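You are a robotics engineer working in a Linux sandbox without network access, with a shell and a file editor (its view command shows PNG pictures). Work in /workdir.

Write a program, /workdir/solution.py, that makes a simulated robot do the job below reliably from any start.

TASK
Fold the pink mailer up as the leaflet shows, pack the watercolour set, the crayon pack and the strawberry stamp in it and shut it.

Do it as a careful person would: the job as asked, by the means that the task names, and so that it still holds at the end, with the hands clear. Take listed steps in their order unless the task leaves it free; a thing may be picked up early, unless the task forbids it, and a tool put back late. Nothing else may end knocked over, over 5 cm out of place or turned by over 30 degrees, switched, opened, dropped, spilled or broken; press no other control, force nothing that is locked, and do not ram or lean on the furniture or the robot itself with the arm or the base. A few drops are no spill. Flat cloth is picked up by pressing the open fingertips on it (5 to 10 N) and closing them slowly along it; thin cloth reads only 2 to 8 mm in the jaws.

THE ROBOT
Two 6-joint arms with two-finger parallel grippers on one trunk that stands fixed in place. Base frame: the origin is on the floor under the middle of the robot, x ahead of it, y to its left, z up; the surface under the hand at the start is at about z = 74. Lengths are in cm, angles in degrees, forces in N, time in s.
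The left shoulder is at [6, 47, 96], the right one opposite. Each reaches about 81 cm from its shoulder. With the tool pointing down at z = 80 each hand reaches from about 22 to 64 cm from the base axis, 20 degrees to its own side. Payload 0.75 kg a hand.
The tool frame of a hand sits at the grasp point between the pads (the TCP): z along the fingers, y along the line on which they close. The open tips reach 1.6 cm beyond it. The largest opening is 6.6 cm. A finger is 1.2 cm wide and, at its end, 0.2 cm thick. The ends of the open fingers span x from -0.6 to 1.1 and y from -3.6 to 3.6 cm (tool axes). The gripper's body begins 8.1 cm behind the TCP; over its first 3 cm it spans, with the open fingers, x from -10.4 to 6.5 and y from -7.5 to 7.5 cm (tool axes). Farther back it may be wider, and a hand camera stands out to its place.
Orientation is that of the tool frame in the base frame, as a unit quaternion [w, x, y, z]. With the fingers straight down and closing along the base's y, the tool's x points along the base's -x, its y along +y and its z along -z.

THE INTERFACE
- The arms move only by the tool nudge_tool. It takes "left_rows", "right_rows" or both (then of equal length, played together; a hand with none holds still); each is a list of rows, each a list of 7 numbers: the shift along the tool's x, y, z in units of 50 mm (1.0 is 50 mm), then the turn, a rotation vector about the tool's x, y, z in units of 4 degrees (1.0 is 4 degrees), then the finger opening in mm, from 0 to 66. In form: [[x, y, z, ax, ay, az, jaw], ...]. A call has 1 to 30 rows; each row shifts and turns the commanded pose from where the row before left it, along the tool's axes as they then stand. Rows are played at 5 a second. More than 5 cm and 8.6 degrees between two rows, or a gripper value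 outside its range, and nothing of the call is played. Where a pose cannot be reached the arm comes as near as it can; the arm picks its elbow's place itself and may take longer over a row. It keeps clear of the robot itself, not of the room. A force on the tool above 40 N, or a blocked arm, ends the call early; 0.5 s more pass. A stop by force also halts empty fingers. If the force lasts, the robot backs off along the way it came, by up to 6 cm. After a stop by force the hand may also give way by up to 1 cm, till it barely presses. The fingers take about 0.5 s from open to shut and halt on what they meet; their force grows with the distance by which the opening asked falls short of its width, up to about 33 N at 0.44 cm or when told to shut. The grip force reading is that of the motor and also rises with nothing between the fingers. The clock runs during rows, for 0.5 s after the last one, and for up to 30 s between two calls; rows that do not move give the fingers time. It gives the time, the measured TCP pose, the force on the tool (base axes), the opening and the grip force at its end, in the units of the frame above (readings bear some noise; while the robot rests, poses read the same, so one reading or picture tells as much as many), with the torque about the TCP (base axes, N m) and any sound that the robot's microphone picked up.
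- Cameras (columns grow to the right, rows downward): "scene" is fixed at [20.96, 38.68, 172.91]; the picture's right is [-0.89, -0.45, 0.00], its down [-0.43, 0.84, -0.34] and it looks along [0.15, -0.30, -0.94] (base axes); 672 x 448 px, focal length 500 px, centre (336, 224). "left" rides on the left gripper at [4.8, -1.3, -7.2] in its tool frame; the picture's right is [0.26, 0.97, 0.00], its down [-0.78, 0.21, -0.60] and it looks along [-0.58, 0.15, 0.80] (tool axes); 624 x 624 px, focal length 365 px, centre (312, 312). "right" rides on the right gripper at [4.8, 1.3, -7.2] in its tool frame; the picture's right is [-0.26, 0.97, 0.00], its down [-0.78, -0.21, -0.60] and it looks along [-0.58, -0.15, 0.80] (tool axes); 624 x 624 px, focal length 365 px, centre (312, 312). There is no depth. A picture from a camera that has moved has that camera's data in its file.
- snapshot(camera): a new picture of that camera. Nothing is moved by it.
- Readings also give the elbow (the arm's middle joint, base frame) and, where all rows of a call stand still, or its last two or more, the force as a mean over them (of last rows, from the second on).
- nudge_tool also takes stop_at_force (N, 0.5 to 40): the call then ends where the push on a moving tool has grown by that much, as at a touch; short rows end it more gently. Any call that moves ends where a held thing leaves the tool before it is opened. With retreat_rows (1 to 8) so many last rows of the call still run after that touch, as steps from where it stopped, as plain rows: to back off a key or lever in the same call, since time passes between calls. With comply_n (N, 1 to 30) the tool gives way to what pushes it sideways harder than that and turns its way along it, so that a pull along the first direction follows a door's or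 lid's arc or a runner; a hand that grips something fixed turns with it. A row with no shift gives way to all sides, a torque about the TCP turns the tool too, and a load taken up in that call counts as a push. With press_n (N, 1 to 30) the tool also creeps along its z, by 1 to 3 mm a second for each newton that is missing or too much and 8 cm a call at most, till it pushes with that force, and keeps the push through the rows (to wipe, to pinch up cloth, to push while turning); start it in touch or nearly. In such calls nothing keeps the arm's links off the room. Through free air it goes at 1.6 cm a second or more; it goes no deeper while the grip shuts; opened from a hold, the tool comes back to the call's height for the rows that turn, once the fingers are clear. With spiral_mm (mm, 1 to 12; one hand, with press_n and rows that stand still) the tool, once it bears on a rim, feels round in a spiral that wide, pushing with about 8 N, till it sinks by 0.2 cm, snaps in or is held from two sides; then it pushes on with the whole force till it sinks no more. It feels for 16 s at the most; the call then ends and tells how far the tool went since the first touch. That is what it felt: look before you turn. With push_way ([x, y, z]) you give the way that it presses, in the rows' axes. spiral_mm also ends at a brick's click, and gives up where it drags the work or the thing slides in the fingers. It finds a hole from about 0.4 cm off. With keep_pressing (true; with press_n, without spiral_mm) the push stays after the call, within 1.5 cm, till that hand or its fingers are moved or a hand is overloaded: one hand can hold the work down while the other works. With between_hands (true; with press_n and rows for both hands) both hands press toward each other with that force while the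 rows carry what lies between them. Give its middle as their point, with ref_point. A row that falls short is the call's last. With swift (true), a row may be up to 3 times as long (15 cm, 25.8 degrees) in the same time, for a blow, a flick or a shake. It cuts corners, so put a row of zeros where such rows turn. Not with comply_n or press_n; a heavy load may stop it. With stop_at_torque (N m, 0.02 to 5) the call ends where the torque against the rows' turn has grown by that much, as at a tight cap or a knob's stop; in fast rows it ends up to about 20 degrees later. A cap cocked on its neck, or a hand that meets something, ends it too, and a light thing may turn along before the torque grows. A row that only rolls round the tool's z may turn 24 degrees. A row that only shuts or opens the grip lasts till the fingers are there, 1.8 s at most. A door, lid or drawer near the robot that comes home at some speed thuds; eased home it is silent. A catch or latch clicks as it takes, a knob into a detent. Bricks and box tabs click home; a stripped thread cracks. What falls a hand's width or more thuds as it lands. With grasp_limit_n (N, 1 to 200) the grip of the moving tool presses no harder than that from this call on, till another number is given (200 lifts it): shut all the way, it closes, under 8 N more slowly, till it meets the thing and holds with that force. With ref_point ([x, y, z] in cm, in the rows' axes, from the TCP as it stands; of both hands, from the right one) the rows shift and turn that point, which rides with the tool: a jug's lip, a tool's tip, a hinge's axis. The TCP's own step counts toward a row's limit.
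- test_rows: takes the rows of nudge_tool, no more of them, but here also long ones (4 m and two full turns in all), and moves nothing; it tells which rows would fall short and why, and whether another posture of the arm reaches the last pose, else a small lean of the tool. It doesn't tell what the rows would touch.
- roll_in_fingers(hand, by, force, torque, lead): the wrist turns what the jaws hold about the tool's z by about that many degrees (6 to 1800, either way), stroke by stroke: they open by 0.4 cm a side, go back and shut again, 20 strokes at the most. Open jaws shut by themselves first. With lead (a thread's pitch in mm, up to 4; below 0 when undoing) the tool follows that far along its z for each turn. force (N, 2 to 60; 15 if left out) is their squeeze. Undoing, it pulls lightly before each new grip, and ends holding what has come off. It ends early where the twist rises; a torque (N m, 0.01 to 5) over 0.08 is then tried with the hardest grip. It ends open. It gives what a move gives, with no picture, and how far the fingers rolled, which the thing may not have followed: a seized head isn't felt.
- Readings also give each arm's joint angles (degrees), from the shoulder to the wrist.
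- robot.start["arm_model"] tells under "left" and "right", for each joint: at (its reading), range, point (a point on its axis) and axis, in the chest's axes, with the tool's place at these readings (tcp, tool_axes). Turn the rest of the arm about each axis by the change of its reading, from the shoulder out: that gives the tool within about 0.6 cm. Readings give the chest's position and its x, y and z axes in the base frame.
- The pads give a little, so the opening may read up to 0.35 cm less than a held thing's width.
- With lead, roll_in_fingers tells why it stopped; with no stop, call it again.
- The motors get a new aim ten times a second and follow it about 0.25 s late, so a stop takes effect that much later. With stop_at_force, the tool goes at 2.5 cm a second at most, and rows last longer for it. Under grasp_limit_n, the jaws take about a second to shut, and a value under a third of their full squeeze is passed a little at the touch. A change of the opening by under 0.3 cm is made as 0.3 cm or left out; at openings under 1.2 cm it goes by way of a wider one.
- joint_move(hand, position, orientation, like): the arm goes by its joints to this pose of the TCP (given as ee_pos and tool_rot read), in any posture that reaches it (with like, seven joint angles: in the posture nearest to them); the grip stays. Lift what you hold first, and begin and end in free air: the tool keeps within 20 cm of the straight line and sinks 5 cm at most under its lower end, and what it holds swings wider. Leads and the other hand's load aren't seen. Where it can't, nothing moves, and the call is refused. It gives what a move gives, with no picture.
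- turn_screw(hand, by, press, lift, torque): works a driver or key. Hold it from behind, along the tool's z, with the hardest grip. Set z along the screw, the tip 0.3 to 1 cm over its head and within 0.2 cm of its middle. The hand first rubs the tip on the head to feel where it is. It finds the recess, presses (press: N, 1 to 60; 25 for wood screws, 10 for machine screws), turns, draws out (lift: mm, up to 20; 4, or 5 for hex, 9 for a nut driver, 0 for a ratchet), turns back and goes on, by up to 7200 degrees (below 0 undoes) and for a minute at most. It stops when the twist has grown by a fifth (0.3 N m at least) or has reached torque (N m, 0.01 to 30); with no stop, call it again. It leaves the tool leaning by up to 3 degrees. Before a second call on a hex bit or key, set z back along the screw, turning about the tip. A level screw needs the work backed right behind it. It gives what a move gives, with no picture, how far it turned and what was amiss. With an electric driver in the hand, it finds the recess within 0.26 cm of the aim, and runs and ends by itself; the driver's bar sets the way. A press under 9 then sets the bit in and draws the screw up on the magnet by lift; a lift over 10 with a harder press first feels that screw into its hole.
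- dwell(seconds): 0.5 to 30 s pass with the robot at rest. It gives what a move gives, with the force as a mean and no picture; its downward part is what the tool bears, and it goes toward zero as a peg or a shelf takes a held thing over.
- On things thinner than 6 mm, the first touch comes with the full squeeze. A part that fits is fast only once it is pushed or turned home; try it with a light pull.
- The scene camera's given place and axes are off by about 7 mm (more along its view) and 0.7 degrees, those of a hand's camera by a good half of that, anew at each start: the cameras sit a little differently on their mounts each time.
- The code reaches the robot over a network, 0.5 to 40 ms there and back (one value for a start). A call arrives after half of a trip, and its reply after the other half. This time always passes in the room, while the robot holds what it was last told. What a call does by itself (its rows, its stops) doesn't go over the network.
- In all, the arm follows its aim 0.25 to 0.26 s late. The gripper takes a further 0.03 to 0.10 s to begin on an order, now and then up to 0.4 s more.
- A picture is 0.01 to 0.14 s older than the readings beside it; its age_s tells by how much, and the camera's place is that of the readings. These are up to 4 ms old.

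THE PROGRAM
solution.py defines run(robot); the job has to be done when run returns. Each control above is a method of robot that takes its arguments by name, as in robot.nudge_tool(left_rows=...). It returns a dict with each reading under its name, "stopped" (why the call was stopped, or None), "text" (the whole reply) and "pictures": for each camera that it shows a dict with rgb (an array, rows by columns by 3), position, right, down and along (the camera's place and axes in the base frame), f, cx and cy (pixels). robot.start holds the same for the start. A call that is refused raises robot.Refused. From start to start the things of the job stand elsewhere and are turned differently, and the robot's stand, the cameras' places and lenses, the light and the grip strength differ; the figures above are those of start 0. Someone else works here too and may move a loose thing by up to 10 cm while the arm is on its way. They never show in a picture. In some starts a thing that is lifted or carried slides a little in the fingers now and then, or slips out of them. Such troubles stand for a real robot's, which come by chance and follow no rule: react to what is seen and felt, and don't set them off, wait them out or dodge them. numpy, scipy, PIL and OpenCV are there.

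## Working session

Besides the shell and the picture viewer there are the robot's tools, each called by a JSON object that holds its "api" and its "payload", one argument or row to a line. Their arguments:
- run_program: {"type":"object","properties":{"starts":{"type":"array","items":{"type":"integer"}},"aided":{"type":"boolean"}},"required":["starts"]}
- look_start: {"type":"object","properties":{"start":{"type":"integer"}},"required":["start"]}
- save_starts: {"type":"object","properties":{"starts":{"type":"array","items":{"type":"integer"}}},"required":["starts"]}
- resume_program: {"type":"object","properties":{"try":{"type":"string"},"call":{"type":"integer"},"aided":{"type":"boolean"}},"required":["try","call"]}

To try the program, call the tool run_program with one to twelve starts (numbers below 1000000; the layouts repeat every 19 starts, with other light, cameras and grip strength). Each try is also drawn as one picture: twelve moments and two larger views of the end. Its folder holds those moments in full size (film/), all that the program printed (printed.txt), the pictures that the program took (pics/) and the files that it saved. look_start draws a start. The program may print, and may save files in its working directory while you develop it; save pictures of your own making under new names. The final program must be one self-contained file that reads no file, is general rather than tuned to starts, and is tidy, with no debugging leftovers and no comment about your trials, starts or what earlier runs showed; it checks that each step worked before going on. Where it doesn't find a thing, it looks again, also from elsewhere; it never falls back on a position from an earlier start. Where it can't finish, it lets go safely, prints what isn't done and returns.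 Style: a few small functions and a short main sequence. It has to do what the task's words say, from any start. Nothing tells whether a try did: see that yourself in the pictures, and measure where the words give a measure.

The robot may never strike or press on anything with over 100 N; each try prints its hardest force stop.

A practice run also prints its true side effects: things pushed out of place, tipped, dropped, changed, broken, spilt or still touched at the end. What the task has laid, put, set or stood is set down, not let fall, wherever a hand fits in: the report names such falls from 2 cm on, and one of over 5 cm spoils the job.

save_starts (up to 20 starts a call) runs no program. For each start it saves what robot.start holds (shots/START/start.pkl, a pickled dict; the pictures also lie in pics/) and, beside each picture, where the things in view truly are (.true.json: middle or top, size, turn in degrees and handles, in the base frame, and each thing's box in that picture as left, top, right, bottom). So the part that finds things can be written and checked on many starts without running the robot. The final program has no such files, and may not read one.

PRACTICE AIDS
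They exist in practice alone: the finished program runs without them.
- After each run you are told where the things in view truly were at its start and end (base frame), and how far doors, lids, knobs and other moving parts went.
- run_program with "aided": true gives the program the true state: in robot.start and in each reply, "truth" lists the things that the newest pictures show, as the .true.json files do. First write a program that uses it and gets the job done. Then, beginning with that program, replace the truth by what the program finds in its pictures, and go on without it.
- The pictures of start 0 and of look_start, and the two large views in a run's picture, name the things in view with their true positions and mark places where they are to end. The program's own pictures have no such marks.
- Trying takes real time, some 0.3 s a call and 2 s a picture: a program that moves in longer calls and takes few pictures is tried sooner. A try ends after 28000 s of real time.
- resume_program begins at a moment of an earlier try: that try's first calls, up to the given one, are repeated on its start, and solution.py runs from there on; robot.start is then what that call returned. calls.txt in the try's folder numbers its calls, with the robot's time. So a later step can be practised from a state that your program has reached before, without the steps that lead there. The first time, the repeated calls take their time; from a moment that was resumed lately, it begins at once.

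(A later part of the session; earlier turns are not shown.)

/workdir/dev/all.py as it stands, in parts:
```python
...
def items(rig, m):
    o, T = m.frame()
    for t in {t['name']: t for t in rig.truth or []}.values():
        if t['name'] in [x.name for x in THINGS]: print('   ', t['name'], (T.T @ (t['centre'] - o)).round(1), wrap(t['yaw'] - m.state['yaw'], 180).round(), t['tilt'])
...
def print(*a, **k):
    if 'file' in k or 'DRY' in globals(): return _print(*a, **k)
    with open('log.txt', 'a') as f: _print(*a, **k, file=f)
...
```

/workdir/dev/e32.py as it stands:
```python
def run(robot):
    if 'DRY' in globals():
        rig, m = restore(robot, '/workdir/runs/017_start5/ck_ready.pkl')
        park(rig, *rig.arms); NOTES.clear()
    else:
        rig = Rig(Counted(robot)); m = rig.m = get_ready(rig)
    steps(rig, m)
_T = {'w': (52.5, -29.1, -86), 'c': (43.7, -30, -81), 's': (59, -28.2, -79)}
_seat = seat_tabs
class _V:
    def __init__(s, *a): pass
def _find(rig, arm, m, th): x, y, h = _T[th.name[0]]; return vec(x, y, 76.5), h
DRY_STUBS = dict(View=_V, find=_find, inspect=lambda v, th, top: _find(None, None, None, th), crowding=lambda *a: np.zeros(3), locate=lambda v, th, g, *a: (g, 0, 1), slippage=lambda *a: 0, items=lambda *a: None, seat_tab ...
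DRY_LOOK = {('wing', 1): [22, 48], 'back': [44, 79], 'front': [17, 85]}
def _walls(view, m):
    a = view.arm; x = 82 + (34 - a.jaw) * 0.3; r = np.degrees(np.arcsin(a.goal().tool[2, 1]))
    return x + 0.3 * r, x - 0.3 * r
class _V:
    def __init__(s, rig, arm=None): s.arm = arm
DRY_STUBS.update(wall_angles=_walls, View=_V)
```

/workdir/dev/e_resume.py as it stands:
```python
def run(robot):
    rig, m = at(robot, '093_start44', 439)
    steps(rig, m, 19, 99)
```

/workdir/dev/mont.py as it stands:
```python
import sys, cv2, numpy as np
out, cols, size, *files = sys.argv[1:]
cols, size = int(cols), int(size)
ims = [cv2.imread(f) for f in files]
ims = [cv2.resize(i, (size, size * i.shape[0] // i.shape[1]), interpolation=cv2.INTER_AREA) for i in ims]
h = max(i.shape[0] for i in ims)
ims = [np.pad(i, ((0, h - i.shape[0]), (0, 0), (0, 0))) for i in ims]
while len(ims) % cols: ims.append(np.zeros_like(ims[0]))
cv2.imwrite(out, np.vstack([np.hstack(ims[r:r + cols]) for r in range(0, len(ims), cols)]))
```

View /tmp/m.png

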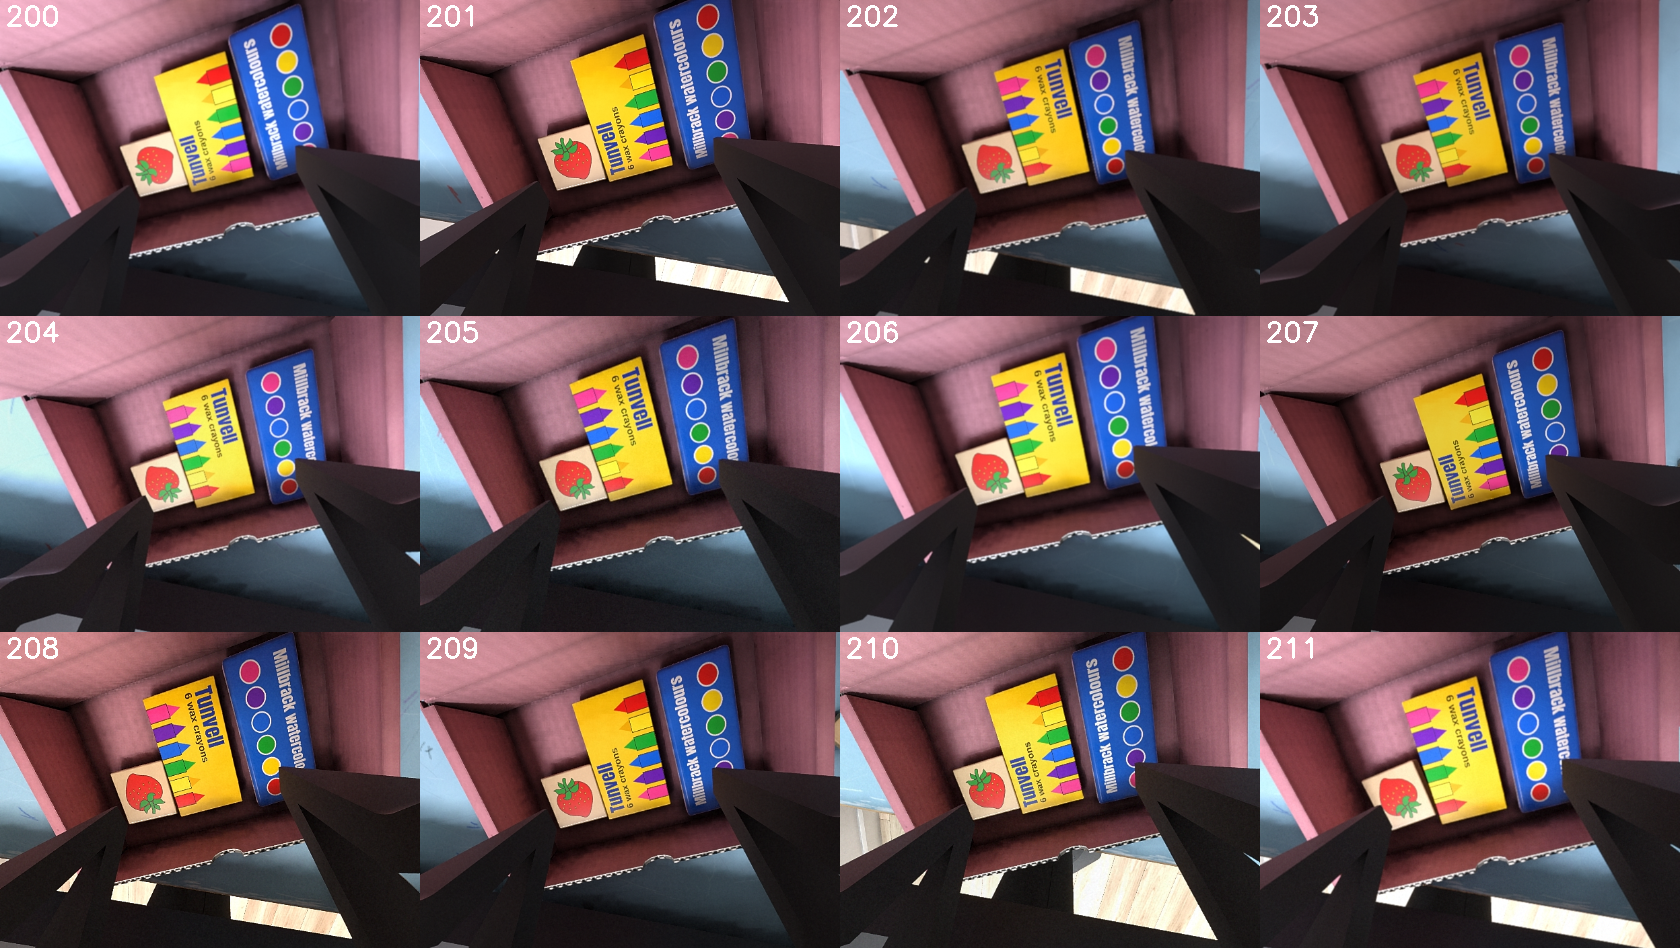

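```bash
cd /workdir && python3 dev/mont.py /tmp/m.png 3 624 runs/117_start204/pics/{490_scene,491_right,506_scene,507_left,508_right}.png runs/117_start204/film/11_1219s.png; cat src/a_head.py; sed -n 1,200p src/d_setup.py
```

```text
"""Fold the pink mailer, pack the three things from the board in it and shut it.

Lengths are in cm and angles in degrees. The mailer's frame has its origin on the table under the middle of the
bottom panel, u (first axis) toward the lid, v to the left and w up.
"""
import re
from contextlib import contextmanager, suppress
from typing import NamedTuple

import cv2
import numpy as np
from scipy.ndimage import map_coordinates
from scipy.optimize import least_squares
from scipy.spatial.transform import Rotation

X, Y, Z = np.eye(3)
SIDE = {"left": 1, "right": -1}
TABLE = 74.0


class Trouble(Exception):
    """A step did not work."""


def vec(*values):
    return np.array(values, float)


def unit(v):
    return np.asarray(v, float) / np.linalg.norm(v)


def sin(angle):
    return np.sin(np.radians(angle))


def cos(angle):
    return np.cos(np.radians(angle))


def wrap(angle, period=360.0):
    return (angle + period / 2) % period - period / 2


def rot(axis, angle):
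    """Rotation matrix about a unit axis."""
    x, y, z = axis
    k = np.array([[0, -z, y], [z, 0, -x], [-y, x, 0]])
    return np.eye(3) + sin(angle) * k + (1 - cos(angle)) * k @ k


def from_rotvec(v):
    return Rotation.from_rotvec(v, degrees=True).as_matrix()


def to_rotvec(matrix):
    return Rotation.from_matrix(matrix).as_rotvec(degrees=True)


def axes(z, y):
    """Tool axes with the fingers along z, closing as nearly along y as possible."""
    z = unit(z)
    y = unit(y - z * np.dot(y, z))
    return np.column_stack([np.cross(y, z), y, z])


def leaning(heading, lean):
    """The direction of fingers that lean this far from straight down, the tips leading toward `heading`."""
    return vec(cos(heading) * sin(lean), sin(heading) * sin(lean), -cos(lean))


def level(heading):
    return vec(cos(heading), sin(heading), 0)


# ---------------------------------------------------------------- getting ready and looking

PLACE = ("x", "y", "yaw")


def park(rig, *arms):
    rig.play({arm: arm.sweep(PARKED, OPEN) for arm in arms})


def way_out(arm, pose):
    """Poses that lead the hand back from this one and out to its own side, in front of the lid."""
    back = pose.backed(12 if pose.tool[2, 2] > -0.95 else 7).shifted(Z)
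    return [back, back.shifted(vec(-3, 9 * arm.side, 3))]


def back_off(rig, *arms):
    """Take the hands off whatever they hold or press on."""
    paths = {}
    for arm in arms:
        if not arm.parked():
            loose = arm.goal().shifted(0)._replace(jaw=arm.jaw or min(10 * arm.width + 28, OPEN))
            paths[arm] = [loose, loose, loose.shifted(1.5 * Z), *way_out(arm, loose)]
    for count in (5, 4, 3):
        with suppress(Trouble):
            return paths and rig.move({arm: path[:count] for arm, path in paths.items()}, 1.5)


def let_go(rig, *arms):
    busy = [arm for arm in arms if not arm.parked()]
    if busy:
        back_off(rig, *busy)
        park(rig, *busy)


@contextmanager
def attempt(rig):
    """Where the steps within run into trouble, say so and take both hands away."""
    try:
        yield
    except Trouble as trouble:
        print("Starting over:", trouble)
        failed(rig, trouble)  #DEV
        let_go(rig, *rig.arms)


def viewpoint(arm, target, heading, lean, facing, distance):
    """Joint readings at which the hand's camera, turned toward `facing`, looks at the target; or None."""
    tool = axes(leaning(heading, lean), rot(Z, facing) @ Y)
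    mirror = vec(1, arm.side, 1)
    p = target - tool @ (CAMERA_AXES[:, 2] * mirror * distance + CAMERA_PLACE * mirror)
    return arm.joints(p, tool) if p[2] > TABLE + 8 and min(p[0], p[0] - 14 * tool[0, 2]) > 30 else None


def survey(rig, arm, mailer, count=7):
    """Pictures of the flat blank from postures that differ as much as possible."""
    origin, turn = mailer.frame()
    target = origin + turn @ vec(6, 0, 0)
    options = [viewpoint(arm, target, heading, lean, facing, distance)
               for heading in range(0, 360, 45) for lean in (10, 25, 40) for facing in range(0, 360, 30)
               for distance in (24, 30, 36)]
    options = np.array([q for q in options if q is not None and abs(q[3]) < 60 and 30 < q[4] and abs(q[5]) < 150
                        and (forward(arm.side, q)[1] @ CAMERA_AXES[:, 2])[2] < -0.75 and forward(arm.side, q)[0][0] < 50])
    weight = vec(2, 1, 1, 1.5, 1, 0.5)
    chosen = [options[np.argmin(np.abs((options - options.mean(0)) * weight).sum(1))]]
    while len(chosen) < count:
        chosen.append(options[np.argmax(np.min([np.linalg.norm((options - q) * weight, axis=1) for q in chosen], 0))])
    views = []
    for q in sorted(chosen, key=lambda q: -q[5]) + [PARKED]:
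        rig.play({arm: arm.sweep(q, OPEN)})
        views.append(View(rig, arm))
    return views


def get_ready(rig):
    """Find the blank and calibrate arms and cameras on it."""
    for _ in range(3):
        park(rig, *rig.arms)
        scene = View(rig)
        mailer = find_blank(scene) or find_blank(View(rig, rig.left)) or find_blank(View(rig, rig.right))
        if mailer:
            fit_mailer([scene], mailer, {"x": 2, "y": 2, "yaw": 3}, (8, 4))
            views = [scene] + survey(rig, rig.left, mailer) + survey(rig, rig.right, mailer)
            moved = np.sum(scene.votes() * View(rig).votes() < 0) > 0.1 * scene.silhouette(mailer).sum()
            print("changed", np.sum(scene.votes() * View(rig).votes() < 0) / scene.silhouette(mailer).sum())  #DEV
            if not moved and calibrate(rig, mailer, views):
                return mailer
    raise Trouble("the flat mailer can't be made out")


def look(rig, mailer, *creases):
    """Update the mailer's place and folds from the scene camera and those of parked hands; `creases` may be anywhere."""
    views = [View(rig)] + [View(rig, arm) for arm in rig.arms if arm.parked()]
    record(rig, mailer, views, creases)  #DEV
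    seek(views[0], mailer)
    spread = {name: 6 for name in mailer.loose if mailer.state[name] or name in creases}
    scan(views, mailer, {name: np.arange(-12, 112, 6) for name in spread if name in creases})
    spread.update(x=0.6, y=0.6, yaw=1.5)
    for steps in (np.arange(-3, 4), np.arange(-2, 3) / 2):
        scan(views, mailer, {name: mailer.state[name] + steps * step for name, step in spread.items()})
    errors = fit_mailer(views, mailer, spread, (8, 5, 4))
    report(rig, mailer, views, errors, [k for k in spread if k in PANELS])  #DEV
```

View /tmp/m.png

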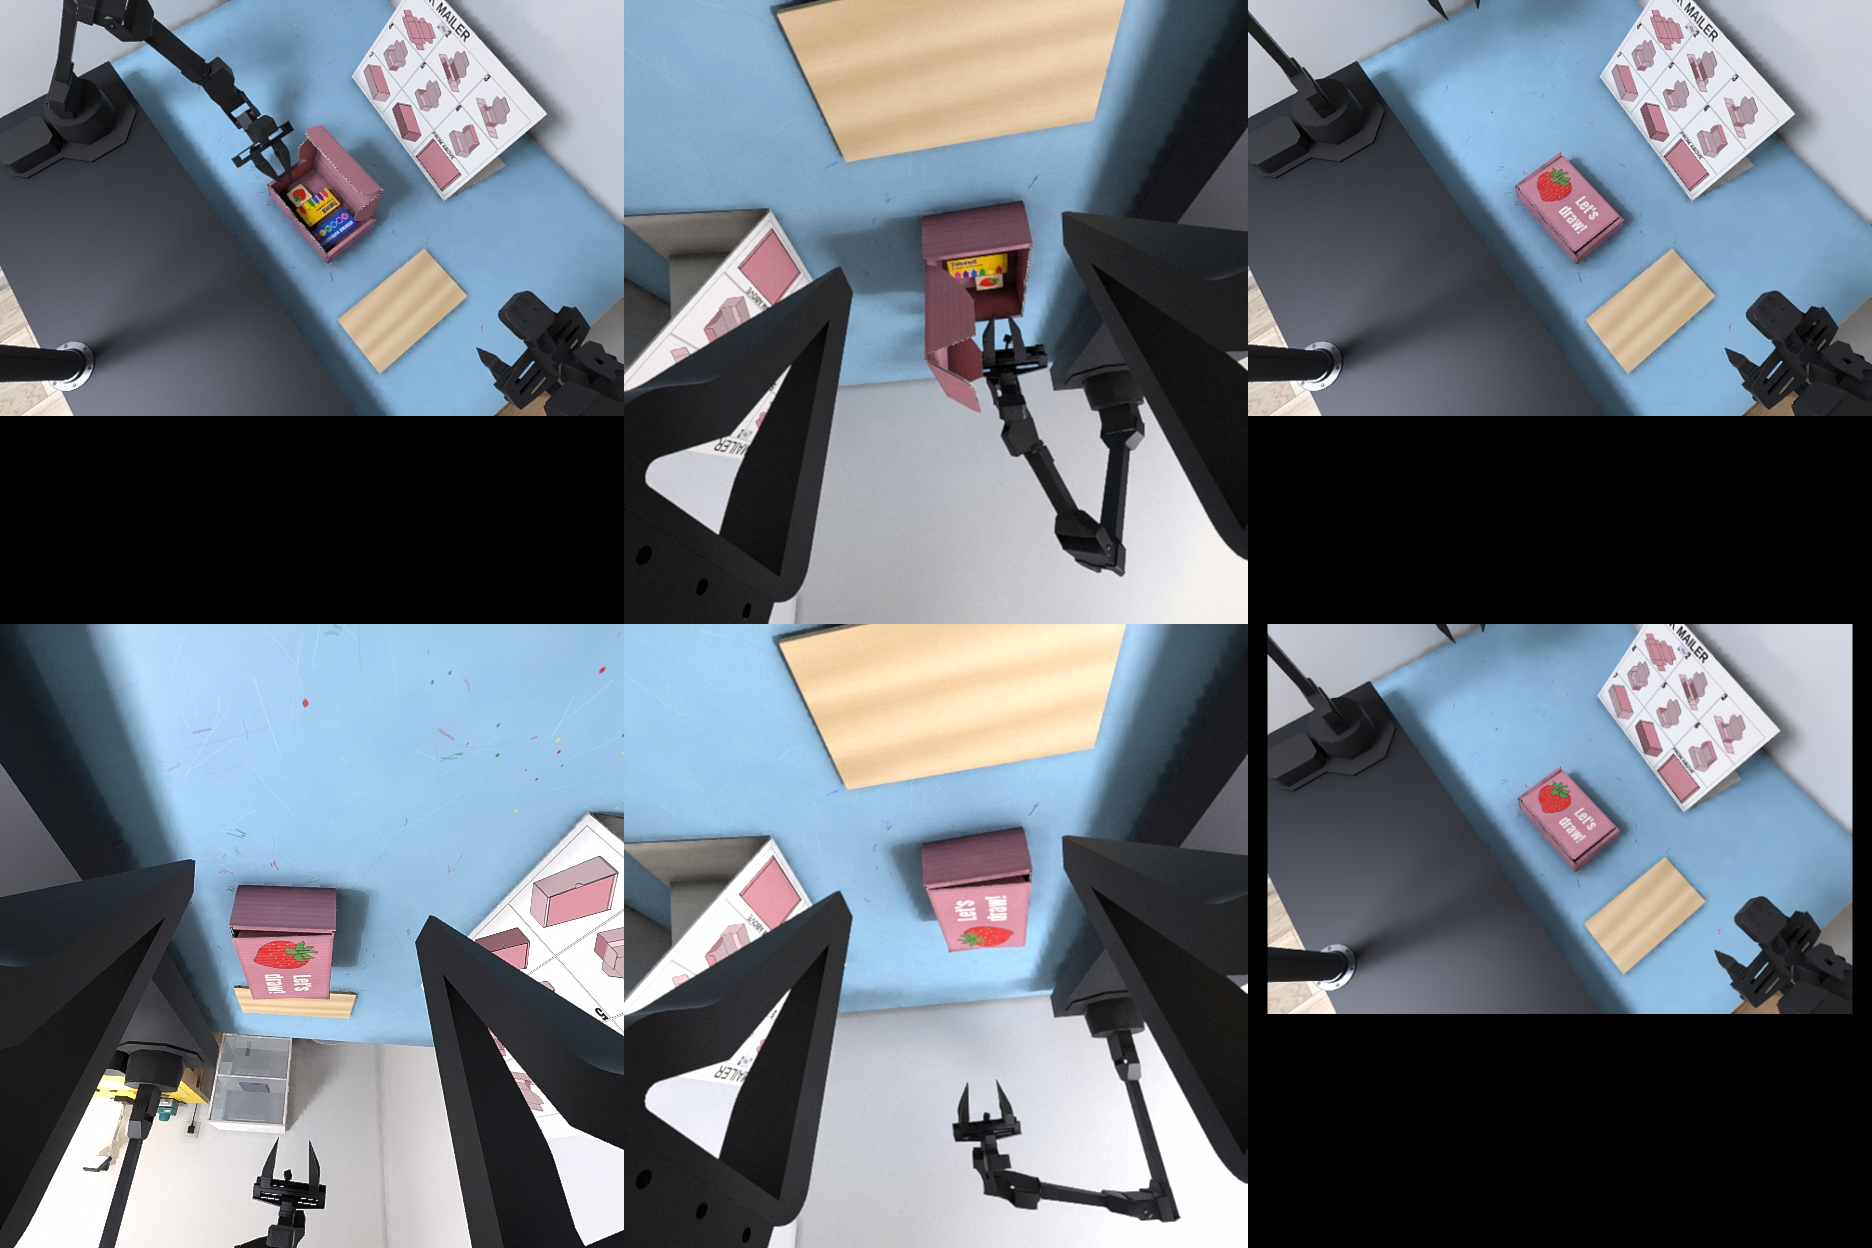

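```bash
cd /workdir && cat dev/e50.py; cat build.sh; cat go.sh; ls dev; sed -n 1,120p dev/devlib.py 2>/dev/null
```

```text
def run(robot):
    rig, m = at(robot, '114_start102', 319)
    rig.update(robot.start); 
    for a in rig.arms: a.jaw = OPEN
    rig.align(); park(rig, *rig.arms)
    m.state.update(zip(PLACE, FOR_PACKING)); look(rig, m)
    steps(rig, m, 13, 16)
#!/bin/bash
# usage: build.sh exp.py  (dev build)   |  build.sh final
cd /workdir
if [ "$1" = final ]; then cat src/*.py | grep -v '#DEV$' > solution.py; else cat src/*.py dev/devlib.py $1 > solution.py; fi
cat src/*.py dev/devlib.py > dev/all.py
python3 -m py_compile solution.py
#!/bin/bash
# go.sh            : dev build that runs all steps from the start
# go.sh TRY CALL FIRST [LAST] : dev build that resumes
cd /workdir
if [ -z "$1" ]; then ./build.sh dev/e32.py; else
printf "def run(robot):\n    rig, m = at(robot, '$1', $2)\n    steps(rig, m, $3, ${4:-99})\n" > dev/e_resume.py; ./build.sh dev/e_resume.py; fi
all.py
clear.py
crop.py
devlib.py
dry.py
dryf.sh
e1.py
e10.py
e11.py
e12.py
e13.py
e14.py
e15.py
e16.py
e17.py
e18.py
e19.py
e2.py
e20.py
e21.py
e22.py
e23.py
e24.py
e25.py
e26.py
e27.py
e28.py
e29.py
e3.py
e30.py
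e31.py
e32.py
e33.py
e34.py
e35.py
e36.py
e4.py
e40.py
e41.py
e42.py
e43.py
e44.py
e45.py
e46.py
e47.py
e48.py
e49.py
e5.py
e50.py
e6.py
e7.py
e8.py
e9.py
e_resume.py
ears.py
ears2.py
fit0.py
fit1.py
fit2.py
fitA.py
fitB.py
fuzz.py
geo1.py
inbox.py
itemtrue.py
kin.py
lib0.py
lk.py
looksat.py
maps.py
mont.py
ortho.py
packset.py
search.py
st.py
t1.py
t2.py
t3.py
t4.py
t5.py
t6.py
t7.py
wallhist.py

import pickle, os, sys, time
np.set_printoptions(precision=2, suppress=True, linewidth=200)
class Counted:
    def __init__(self, robot, n=0):
        self._r, self.n, self.start, self.Refused = robot, n, robot.start, robot.Refused
    def __getattr__(self, name):
        f = getattr(self._r, name)
        def g(**k):
            self.n += 1
            return f(**k)
        return g
def checkpoint(tag, rig, mailer, **extra):
    d = dict(arms=[dict(a.__dict__) for a in rig.arms], rig={k: v for k, v in rig.__dict__.items() if k not in ('robot', 'left', 'right', 'arms', 'views', 'reply', 'm')}, mailer=dict(mailer.__dict__), n=rig.robot.n, extra=extra)
    pickle.dump(d, open(f'ck_{tag}.pkl', 'wb')); print('CHECKPOINT', tag, 'call', rig.robot.n)
def restore(robot, path):
    d = pickle.load(open(path, 'rb'))
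    rig = Rig.__new__(Rig); rig.clicks = 0; rig.__dict__.update(d['rig']); rig.robot = Counted(robot, d['n']) if robot else None
    rig.arms = []
    for a in d['arms']:
        arm = Arm.__new__(Arm); arm.push = np.zeros(3); arm.vigour = 1.0; arm.__dict__.update(a); rig.arms.append(arm)
    rig.left, rig.right = rig.arms
    m = Mailer(0, 0, 0); m.__dict__.update(d['mailer']); m.state = {('tabs', 1): 0, ('tabs', -1): 0, **m.state}
    return rig, m
def overlay(view, mailer, name=None):
    im = view.rgb.copy()
    for o in mailer.outlines():
        o = in_front(o, view)
        if len(o) > 2: cv2.polylines(im, [np.round(np.clip(view.project(o), -3e3, 3e3) * 8).astype(np.int32)], True, (0, 255, 0), 1, cv2.LINE_AA, 3)
    if name: cv2.imwrite(name, im[..., ::-1])
    return im
def dump_views(name, views, mailer):
    pickle.dump(([dict({k: v for k, v in v.__dict__.items() if k not in ('rig', 'arm')}, armname=v.arm.name if v.arm else None) for v in views], dict(mailer.state)), open(name, 'wb'))
def load_views(name, rig):
    ds, st = pickle.load(open(name, 'rb')); out = []
    for d in ds:
        v = View.__new__(View); v.__dict__.update(d); v.rig = rig; v.arm = getattr(rig, d['armname']) if d['armname'] else None; out.append(v)
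    m = Mailer(0, 0, 0); m.state.update(st)
    return out, m
def short(n):
    w = n.replace('pink mailer', '').split()
    return ''.join(x[0] for x in w).upper() if len(w) > 1 else (w[0] if w else 'box')
KEYS = {'front ear': 'front ear', 'back ear': 'back ear', 'lid wing': 'wing', 'outer wall': 'outer', 'wall top': 'top', 'inner wall': 'inner'}
def true_state(T, yaw0):
    st = {}; axis = {}; piv = {}; cen = {}
    for t in T:
        if t['name'] == 'pink mailer': st.update(x=t['centre'][0], y=t['centre'][1], yaw=wrap(t['yaw'] + 90), tilt=t['tilt'])
        if 'now' in t and t['name'].startswith('pink'):
            w = t['name'].replace('pink mailer ', '').split(); s = {'left': 1, 'right': -1}.get(w[0])
            key = (KEYS[' '.join(w[1:])], s) if s else {'front wall': 'front', 'back wall': 'back', 'lid': 'lid'}.get(' '.join(w), 'tuck')
            st[key] = t['now']; axis[key] = np.array(t['axis']) * (s or 1); piv[key] = np.array(t['pivot']); cen[key] = np.array(t['centre'])
    Tm = rot(Z, st.get('yaw', yaw0))
    def elev(name):
        for s in (1, -1):
            if (name, s) in axis: a = Tm.T @ axis[name, s]; return np.degrees(np.arctan2(a[2], a[0]))
    if 'back' not in st and elev('back ear') is not None: st['back'] = elev('back ear')
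    if 'front' not in st and elev('front ear') is not None: st['front'] = -elev('front ear')
    if 'lid' not in st and 'back' in st and elev('wing') is not None: st['lid'] = wrap(elev('wing') - st['back'])
    for s in (1, -1):
        for k in ('top', 'inner'):
            if (k, s) in piv and ('outer', s) not in st and k == 'top' and 'x' in st:
                a = Tm.T @ (piv[k, s] - (st['x'], st['y'], 74.15)); st['outer', s] = np.degrees(np.arctan2(a[2], a[1] * s - 10.83))
    return st
def show(st):
    n = lambda k: k if isinstance(k, str) else 'LR'[k[1] < 0] + ''.join(w[0] for w in k[0].split())
    return ' '.join(f"{n(k)}={v:.{1 if k in ('x', 'y') else 0}f}" for k, v in st.items() if abs(v) > 2.5 or k in ('x', 'y', 'yaw'))
def truth(rig, tag='', *arms):
    T = []
    if globals().get('QUIET'): return
    for a in arms or (None,): v = View(rig, a); T += rig.truth or []
    st = true_state(T, rig.m.state['yaw']); rig.true = st
    print(f'[{tag}] #{rig.robot.n}', show({k: st[k] for k in ['x', 'y', 'yaw', 'tilt', *PANELS] if k in st and (k in rig.m.loose or k not in PANELS or abs(st[k] - 90) > 6)}))
    return v
def where(rig, mailer, tag='', *arms):
    o, T = mailer.frame()
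    print(f'  ({tag})', *[f"{a.name[0]} miss {(T.T @ (a.pose()[0] - a.goal()[0])).round(1)} {np.linalg.norm(to_rotvec(a.pose()[1].T @ a.goal()[1])):.0f}deg F {a.force.round()} w {a.width}" for a in arms or rig.arms])
def tipat(arm, m, finger=0):
    o, T = m.frame(); p, R = arm.pose()
    return T.T @ (p + R @ vec(0.25, finger * arm.width / 2, 1.6) - o)
def relook(rig, m, tag='', arms=(None,), extra={}):
    v = truth(rig, tag, *arms[::-1])
    m.state.update({k: x for k, x in rig.true.items() if k != 'tilt'})
    e = fit_mailer([v], m, {'x': 1, 'y': 1, 'yaw': 3, **extra}, (12, 8, 4))
    print('    fit', len(e), np.median(np.abs(e)).round(2), np.round([m.state[k] for k in ('x', 'y', 'yaw', *extra)], 2))
    return v
STATES = {}
def _state(rig):
    import copy
    return copy.deepcopy(dict(arms=[dict(a.__dict__) for a in rig.arms], rig={k: v for k, v in rig.__dict__.items() if k not in ('robot', 'left', 'right', 'arms', 'views', 'reply', 'm', 'truth')}, mailer=dict(rig.m.__dict__), n=rig.robot.n))
def _save(rig):
    if getattr(rig, 'm', None) is not None and hasattr(rig.robot, 'n'):
        STATES[rig.robot.n] = _state(rig); pickle.dump(STATES, open('states.pkl', 'wb'))
_play = Rig.play
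def _play2(self, tracks, **o):
    _save(self); r = _play(self, tracks, **o); _save(self); return r
Rig.play = _play2
def at(robot, name, n):
    """state of try `name` after call n"""
    S = pickle.load(open(f'/workdir/runs/{name}/states.pkl', 'rb'))
    k = max(k for k in S if k <= n); d = S[k]; d['n'] = n; print('resumed from state', k, 'at call', n)
    pickle.dump(d, open('/tmp/_ck.pkl', 'wb'))
    rig, m = restore(robot, '/tmp/_ck.pkl'); STATES.update({j: s for j, s in S.items() if j < k})
    return rig, m
_restore = restore
def restore(robot, path):
    rig, m = _restore(robot, path); rig.m = m; return rig, m

_update = Rig.update
def _update2(self, reply):
    _update(self, reply)
    for l in reply['text'].split('\n'):
        if any(w in l for w in ('sound', 'click', 'heard', 'thud', 'microphone')): print('  SOUND', self.robot.n if hasattr(self.robot, 'n') else '', l[:150])
Rig.update = _update2
def record(rig, m, views, creases):
    rig_prior[:] = [dict(m.state), creases, time.process_time()]
rig_prior = []
def report(rig, m, views, errors, creases):
    st = true_state([t for v in views for t in v.truth or []], m.state['yaw']); rig.true = st; rig.truth = [t for v in views for t in v.truth or []]
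    n = lambda k: k if isinstance(k, str) else 'LR'[k[1] < 0] + ''.join(w[0] for w in k[0].split())
    keys = [k for k in ('x', 'y', 'yaw', *PANELS) if k in PLACE or k in m.loose and (abs(m.state[k]) > 6 or abs(st.get(k, 0)) > 6 or k in rig_prior[1]) or k not in m.loose and abs(st.get(k, m.state[k]) - m.state[k]) > 6]
```

```bash
cd /workdir && cat src/b_arm.py
```

```text
# ---------------------------------------------------------------- arms

UPPER_ARM, ELBOW_BEND, FOREARM, WRIST_TO_TCP = 30.59, 11.23, 30.0, 19.98
WRIST_AXES = np.array([[0, 0, 1], [0, 1, 0], [-1, 0, 0.0]])
JOINT_LOW, JOINT_HIGH = vec(-60, -60, 20, -170, 8, -171), vec(120, 68, 160, 170, 122, 171)
STIFFNESS = vec(135, 135, 165, 40, 70, 40)  # of the joints, N m per radian
OPEN, SHUT = 66.0, 0.0
HAND_OUTLINE = np.array([(x, y * s, -8.1) for x, y in ((6.5, 3), (2.3, 7.5), (-2.3, 7.5), (-10.4, 2.6)) for s in (1, -1)])
PARKED = vec(-3, 0, 101, 24, 83, -102)  # joint readings with the hand out of the way, its camera toward the mailer
CHEST = 17.8  # x of the robot's front


def forward(side, q):
    """TCP position and tool axes at these six joint angles."""
    turn = rot(Z, -side * q[0])
    p = vec(6, 47 * side, 96) + turn @ rot(Y, q[1] + ELBOW_BEND) @ Z * UPPER_ARM
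    turn = turn @ rot(Y, q[1] + q[2] - 90)
    p = p + turn[:, 0] * FOREARM
    turn = turn @ rot(X, -side * q[3]) @ rot(Y, q[4]) @ rot(X, -side * q[5])
    return p + turn[:, 0] * WRIST_TO_TCP, turn @ WRIST_AXES


def inverse(side, p, tool):
    """Joint angles for a TCP pose, or None where it is out of reach."""
    w = p - tool[:, 2] * WRIST_TO_TCP - vec(6, 47 * side, 96)
    d = np.linalg.norm(w)
    if not 10 < d < UPPER_ARM + FOREARM - 0.01:
        return None
    heading = np.degrees(np.arctan2(w[1], w[0]))
    shoulder = np.degrees(np.arctan2(np.hypot(w[0], w[1]), w[2])
                          - np.arccos((d * d + UPPER_ARM ** 2 - FOREARM ** 2) / (2 * d * UPPER_ARM)))
    elbow = 180 - np.degrees(np.arccos((UPPER_ARM ** 2 + FOREARM ** 2 - d * d) / (2 * UPPER_ARM * FOREARM)))
    m = (rot(Z, heading) @ rot(Y, shoulder + elbow - 90)).T @ tool @ WRIST_AXES.T
    roll, pitch, spin = np.degrees([np.arctan2(m[1, 0], -m[2, 0]), np.arccos(np.clip(m[0, 0], -1, 1)),
                                    np.arctan2(m[0, 1], m[0, 2])])
    return vec(-side * heading, shoulder - ELBOW_BEND, elbow + ELBOW_BEND, -side * roll, pitch, -side * spin)


def lag(side, q, way):
    """How far each joint stays behind its command, by weight and by friction, having last moved that way."""
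    p, tool = forward(side, q)
    reach = np.linalg.norm((p - 14 * tool[:, 2])[:2] - (6, 47 * side))
    return vec(0.18, 0.0245 * reach, 0.55, 0.15, 0.25, 0.2) * way - vec(0, 0.031 * reach, 0.3, 0, 0, 0)


def wind_up(side, q, push):
    """How far each joint's command has to lead for the fingertips to push with this force."""
    poses = [forward(side, q + step) for step in np.vstack([np.zeros(6), np.eye(6)])]
    tips = np.array([p + 1.6 * tool[:, 2] for p, tool in poses])
    return np.degrees(np.degrees((tips[1:] - tips[0]) / 100) @ push / STIFFNESS)


class Pose(NamedTuple):
    """A TCP position, tool axes, an opening in mm, and the force that the hand is to exert there."""
    p: np.ndarray
    tool: np.ndarray
    jaw: float
    push: np.ndarray = np.zeros(3)

    def shifted(self, way):
        return self._replace(p=self.p + way, push=np.zeros(3))

    def backed(self, distance):
        return self.shifted(-distance * self.tool[:, 2])

    def toward(self, other, share):
        p, jaw, push = (self[i] + (other[i] - self[i]) * share for i in (0, 2, 3))
        return Pose(p, self.tool @ from_rotvec(to_rotvec(self.tool.T @ other.tool) * share), jaw, push)

    def rows_to(self, other, step):
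        return 1 + int(max(np.linalg.norm(other.p - self.p) / step, abs(other.jaw - self.jaw) / 16,
                           np.linalg.norm(to_rotvec(self.tool.T @ other.tool)) / 4,
                           np.linalg.norm((other.push - self.push) * (1, 1, 0.3))))


class Arm:
    """One arm: its calibration, where it is meant to be and what it was last told."""

    def __init__(self, name, reading):
        self.name, self.side = name, SIDE[name]
        self.offset = np.zeros(6)  # true joint angles minus read ones
        self.mount = np.zeros(6)  # shift and turn of the camera on its mount
        self.sag = np.zeros(3)  # commanded place minus the one reached, apart from friction
        self.vigour = 1.0  # share of a planned push that is made; less after an overload
        self.jaw = OPEN
        self.update(reading)
        self.restart()

    def restart(self):
        """Carry on from where the arm stands."""
        self.aim = self.drive = self.read.copy()
        self.push = np.zeros(3)
        self.trail = np.zeros(6)  # -1 to 1: the way each joint last moved
        self.told = forward(self.side, self.read + lag(self.side, self.read, 0))

    def update(self, reading):
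        self.read = np.delete(reading[self.name + "_joint angles"], 2)
        self.width = reading[self.name + "_grip_width"]
        self.force = np.array(reading[self.name + "_force"])

    def pose(self):
        """Where the TCP truly is."""
        return forward(self.side, self.read + self.offset)

    def goal(self):
        """Where the TCP is meant to be."""
        return Pose(*forward(self.side, self.aim + self.offset), self.jaw, self.push)

    def parked(self):
        return np.allclose(self.aim, PARKED, atol=3)

    def learn(self):
        self.sag = np.clip(self.sag + self.goal()[0] - self.pose()[0], -1, 1)

    def joints(self, p, tool):
        """The joint readings at which the TCP truly has this pose, or None."""
        q = inverse(self.side, p, tool)
        if q is None:
            return None
        q = q - self.offset
        return q if np.all((q > JOINT_LOW) & (q < JOINT_HIGH)) else None

    def at_ease(self, pose):
        """Whether the hand takes this pose well within its reach and clear of the robot's front."""
        q, wrist = self.joints(pose.p, pose.tool), pose.backed(WRIST_TO_TCP).p - (6, 47 * self.side, 96)
        return (q is not None and abs(q[5]) < 160 and np.linalg.norm(wrist) < 56.5
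                and (pose.p + HAND_OUTLINE @ pose.tool.T)[:, 0].min() > CHEST + 1)

    def row(self, q, jaw, push):
        """The row that takes the arm on to the joint readings q, with its friction made up for."""
        p, tool = forward(self.side, q)
        drive = inverse(self.side, p + self.sag, tool)
        drive = q if drive is None or np.abs(drive - q).max() > 20 else drive
        drive = drive + wind_up(self.side, q, push * self.vigour) if push.any() else drive
        self.trail = np.clip(self.trail + (drive - self.drive) / 0.25, -1, 1)
        self.aim, self.drive, self.jaw, self.push = q, drive, jaw, push
        p, tool = forward(self.side, drive + lag(self.side, drive, self.trail))
        p0, tool0 = self.told
        shift, swing = p - p0, to_rotvec(tool0.T @ tool)
        share = 1 / max(1, np.linalg.norm(shift) / 4.9, np.linalg.norm(swing) / 8.4)
        self.told = p0 + shift * share, tool0 @ from_rotvec(swing * share)
        return [float(x) for x in (*tool0.T @ shift * share / 5, *swing * share / 4, jaw)]

    def reach(self, p, tool):
        q = self.joints(p, tool)
        if q is None:
            raise Trouble(f"the {self.name} hand can't reach {np.round(p, 1)}")
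        return q

    def sweep(self, q, jaw):
        """Joint readings and openings, row by row, on the way to q by the joints."""
        poses = [forward(self.side, self.aim + (q - self.aim) * t) for t in np.linspace(0, 1, 13)]
        n = 12 * max(max(np.linalg.norm(b[0] - a[0]) / 2.8, np.linalg.norm(to_rotvec(a[1].T @ b[1])) / 6.0)
                     for a, b in zip(poses, poses[1:]))
        return [(self.aim + (q - self.aim) * t, jaw, np.zeros(3)) for t in np.linspace(0, 1, int(n) + 2)[1:]]


class Rig:
    """The robot with both arms and the scene camera's calibration."""

    def __init__(self, robot):
        self.robot = robot
        self.left, self.right = self.arms = [Arm(name, robot.start) for name in SIDE]
        self.scene_mount = np.zeros(6)
        self.clicks = 0  # heard so far
        self.align()

    def other(self, arm):
        return self.right if arm is self.left else self.left

    def play(self, tracks, **options):
        """Play {arm: track} together. Card that gives way in the jaws ends a call too; then the rest is played anew."""
        n, done = max(len(track) for track in tracks.values()), 0
        tracks = {arm: track + track[-1:] * (n - len(track)) for arm, track in tracks.items()}
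        while done < n:
            rows = {f"{arm.name}_rows": [arm.row(*step) for step in track[done:done + 30]] for arm, track in tracks.items()}
            self.update(self.robot.nudge_tool(**rows, **options))
            stop = self.reply["stopped"] or ("out of reach" in self.reply["text"] and "a hand fell short")
            if not stop:
                done += 30
                continue
            print("STOP", stop[:90], self.left.force, self.right.force)  #DEV
            tracks = {arm: tracks.get(arm) or [(arm.aim, arm.jaw, arm.push)] * n for arm in self.arms}
            self.align()
            if "held thing" not in stop:
                for arm in self.arms:
                    arm.vigour *= 0.8 if f"({arm.name} hand)" in stop else 1
                raise Trouble(stop)
            done += max(int(re.search(r"row (\d+)", stop)[1]) - 1, 1)

    def update(self, reply):
        self.reply = reply
        self.clicks += reply["text"].count("click")
        for arm in self.arms:
            arm.update(reply)

    def move(self, paths, step=1.0, **options):
        """Take each arm of {arm: poses} along straight lines through its poses, all in step."""
        tracks, last = {arm: [] for arm in paths}, {arm: arm.goal() for arm in paths}
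        for stage in zip(*paths.values()):
            n = max(last[arm].rows_to(pose, step) for arm, pose in zip(paths, stage))
            for arm, pose in zip(paths, stage):
                between = [last[arm].toward(pose, share) for share in np.arange(1, n + 1) / n]
                tracks[arm] += [(arm.reach(p, tool), jaw, push) for p, tool, jaw, push in between]
                last[arm] = pose
        for arm, track in tracks.items():
            if np.abs(np.diff([arm.aim] + [row[0] for row in track], axis=0)).max() > 40:
                raise Trouble(f"the {arm.name} wrist would have to flip")
        self.play(tracks, **options)

    def approach(self, paths, step=1.5):
        """Go by the joints to the first pose and on through the others, in free air; learn where the hands rest."""
        for arm in paths:
            arm.sag = np.zeros(3)
        self.play({arm: arm.sweep(arm.reach(*poses[0][:2]), poses[0].jaw) for arm, poses in paths.items()})
        self.move({arm: poses[1:] for arm, poses in paths.items()}, step)
        for arm in paths:
            arm.learn()

    def wait(self, seconds):
        self.update(self.robot.dwell(seconds=seconds))

    def align(self):
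        """Name the hands' present poses outright, so that later rows add to a command that is known."""
        for arm in self.arms:
            arm.restart()
        for arm in self.arms:
            p, tool = arm.told
            with suppress(self.robot.Refused):
                self.update(self.robot.joint_move(
                    hand=arm.name, position=p.tolist(), like=np.insert(arm.read, 2, 0).tolist(),
                    orientation=np.roll(Rotation.from_matrix(tool).as_quat(), 1).tolist()))
                print("  aligned", arm.name, (forward(arm.side, arm.read)[0] - forward(arm.side, arm.aim)[0]).round(1), self.reply["time_s"], self.reply["stopped"])  #DEV
```

```bash
cd /workdir && cat > dev/e51.py <<'EOF'
def dump(robot, tag):
    out = {}
    for cam in ('scene', 'left', 'right'):
        r = robot.snapshot(camera=cam)
        for t in r.get('truth') or []: out[t['name']] = t
    print(tag, r['time_s'], r['right_ee_pos'], r['right_force'], r['right_grip_width'])
    for n, t in out.items():
        if 'pink' in n or 'stamp' in n or 'crayon' in n or 'water' in n: print('   ', n, t.get('centre'), t.get('now'), t.get('yaw'), t.get('tilt'), t.get('size') if 'pink' not in n else '')
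def run(robot):
    print(robot.start['text'][:600])
    dump(robot, 'start')
EOF
./build.sh dev/e51.py
```

```text
(no output)
```

{"api": "resume_program", "payload": {
  "try": "117_start204",
  "call": 456,
  "aided": true
}}

```text
start 204: the program crashed; ended at 1207 s after 3 calls; force stops 0; side effects: prize lid is still touched; picture: runs/118_start204/film.png
truly, at the start (base frame, cm): pink mailer middle [29.1, 3.0, 74.1], turned -109.0 degrees; watercolour set middle [39.3, -29.3, 75.7], turned -90.0 degrees; pink mailer inside top [29.5, 2.9, 74.3], turned -109.0 degrees; crayon pack middle [30.5, -29.6, 75.7], turned -85.0 degrees; strawberry stamp middle [48.1, -29.0, 75.8], turned -83.0 degrees; prize board middle [39.3, -29.3, 74.4], turned -88.0 degrees; pink mailer back wall middle [38.6, -0.3, 74.1], turned to -0.0 degrees (shut 90.0, open 0.0); pink mailer front wall middle [19.7, 6.3, 74.1], turned to 0.0 degrees (shut 90.0, open 0.0); pink mailer right outer wall middle [24.4, -10.5, 74.1], turned to 0.0 degrees (shut 90.0, open 0.0); pink mailer right back ear middle [34.0, -13.0, 74.1], turned to 0.0 degrees (shut 90.0, open 0.0); pink mailer right front ear middle [15.3, -6.5, 74.1], turned to -0.0 degrees (shut 90.0, open 0.0); pink mailer right wall top middle [23.2, -14.0, 74.1], turned to 0.0 degrees (shut 90.0, open 0.0); pink mailer left outer wall middle [33.8, 16.4, 74.1], turned to 0.0 degrees (shut 90.0, open 0.0); pink mailer left back ear middle [43.0, 12.4, 74.1], turned to 0.0 degrees (shut 90.0, open 0.0); pink mailer right inner wall middle [21.9, -17.5, 74.1], turned to 0.0 degrees (shut 90.0, open 0.0); pink mailer left front ear middle [24.2, 19.0, 74.1], turned to -0.0 degrees (shut 90.0, open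 0.0)
truly, at the end (base frame, cm): pink mailer middle [38.1, -0.5, 74.1], turned -86.0 degrees; watercolour set middle [37.6, -6.4, 75.1], turned -177.0 degrees; pink mailer right front ear middle [35.0, -11.2, 77.4], turned to 89.6 degrees (shut 90.0, open 0.0); pink mailer right wall top middle [38.7, -11.0, 80.9], turned to 93.7 degrees (shut 90.0, open 0.0); pink mailer right lid wing middle [38.4, -10.0, 79.0], turned to 94.4 degrees (shut 90.0, open 0.0); pink mailer right inner wall middle [38.7, -10.6, 77.6], turned to 85.7 degrees (shut 90.0, open 0.0); pink mailer right outer wall middle [38.7, -11.3, 77.6], turned to 89.6 degrees (shut 90.0, open 0.0); pink mailer tuck flap middle [31.7, -0.9, 79.0], turned to 95.2 degrees (shut 90.0, open 0.0); pink mailer front wall middle [31.4, -0.9, 77.5], turned to 89.6 degrees (shut 90.0, open 0.0); pink mailer lid middle [38.1, -0.5, 81.5], turned to 84.0 degrees (shut 90.0, open 0.0); pink mailer back wall middle [44.6, -0.1, 77.6], turned to 91.1 degrees (shut 90.0, open 0.0); pink mailer left lid wing middle [37.2, 8.9, 79.0], turned to 95.0 degrees (shut 90.0, open 0.0); pink mailer left wall top middle [37.4, 10.0, 80.9], turned to 94.8 degrees (shut 90.0, open 0.0); pink mailer left outer wall middle [37.4, 10.3, 77.6], turned to 89.6 degrees (shut 90.0, open 0.0); prize board middle [39.3, -29.3, 74.4], turned -88.0 degrees; mailer leaflet middle [75.8, 3.9, 87.3], turned -96.0 degrees
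truly, parts that move: pink mailer back wall turns from 90 (shut) to 0 (open) degrees: -0 at the start, -0.1 to 91.1 on the way, 91.1 at the end; pink mailer front wall turns from 90 (shut) to 0 (open) degrees: 0 at the start, 0 to 150 on the way, 89.6 at the end; pink mailer right outer wall turns from 90 (shut) to 0 (open) degrees: 0 at the start, -0.7 to 90.4 on the way, 89.6 at the end; pink mailer right back ear turns from 90 (shut) to 0 (open) degrees: 0 at the start, -2.8 to 140.2 on the way, 89.6 at the end; pink mailer right front ear turns from 90 (shut) to 0 (open) degrees: -0 at the start, -40.1 to 143.8 on the way, 89.6 at the end; pink mailer right wall top turns from 90 (shut) to 0 (open) degrees: 0 at the start, -1 to 98.1 on the way, 93.7 at the end; pink mailer left outer wall turns from 90 (shut) to 0 (open) degrees: 0 at the start, 0 to 90.3 on the way, 89.6 at the end; pink mailer left back ear turns from 90 (shut) to 0 (open) degrees: 0 at the start, -2.8 to 143.2 on the way, 89.6 at the end
Traceback (most recent call last):
  File "solution.py", line 1692, in run
    dump(robot, 'start')
    ~~~~^^^^^^^^^^^^^^^^
  File "solution.py", line 1687, in dump
    print(tag, r['time_s'], r['right_ee_pos'], r['right_force'], r['right_grip_width'])
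               ~^^^^^^^^^^
KeyError: 'time_s'
```

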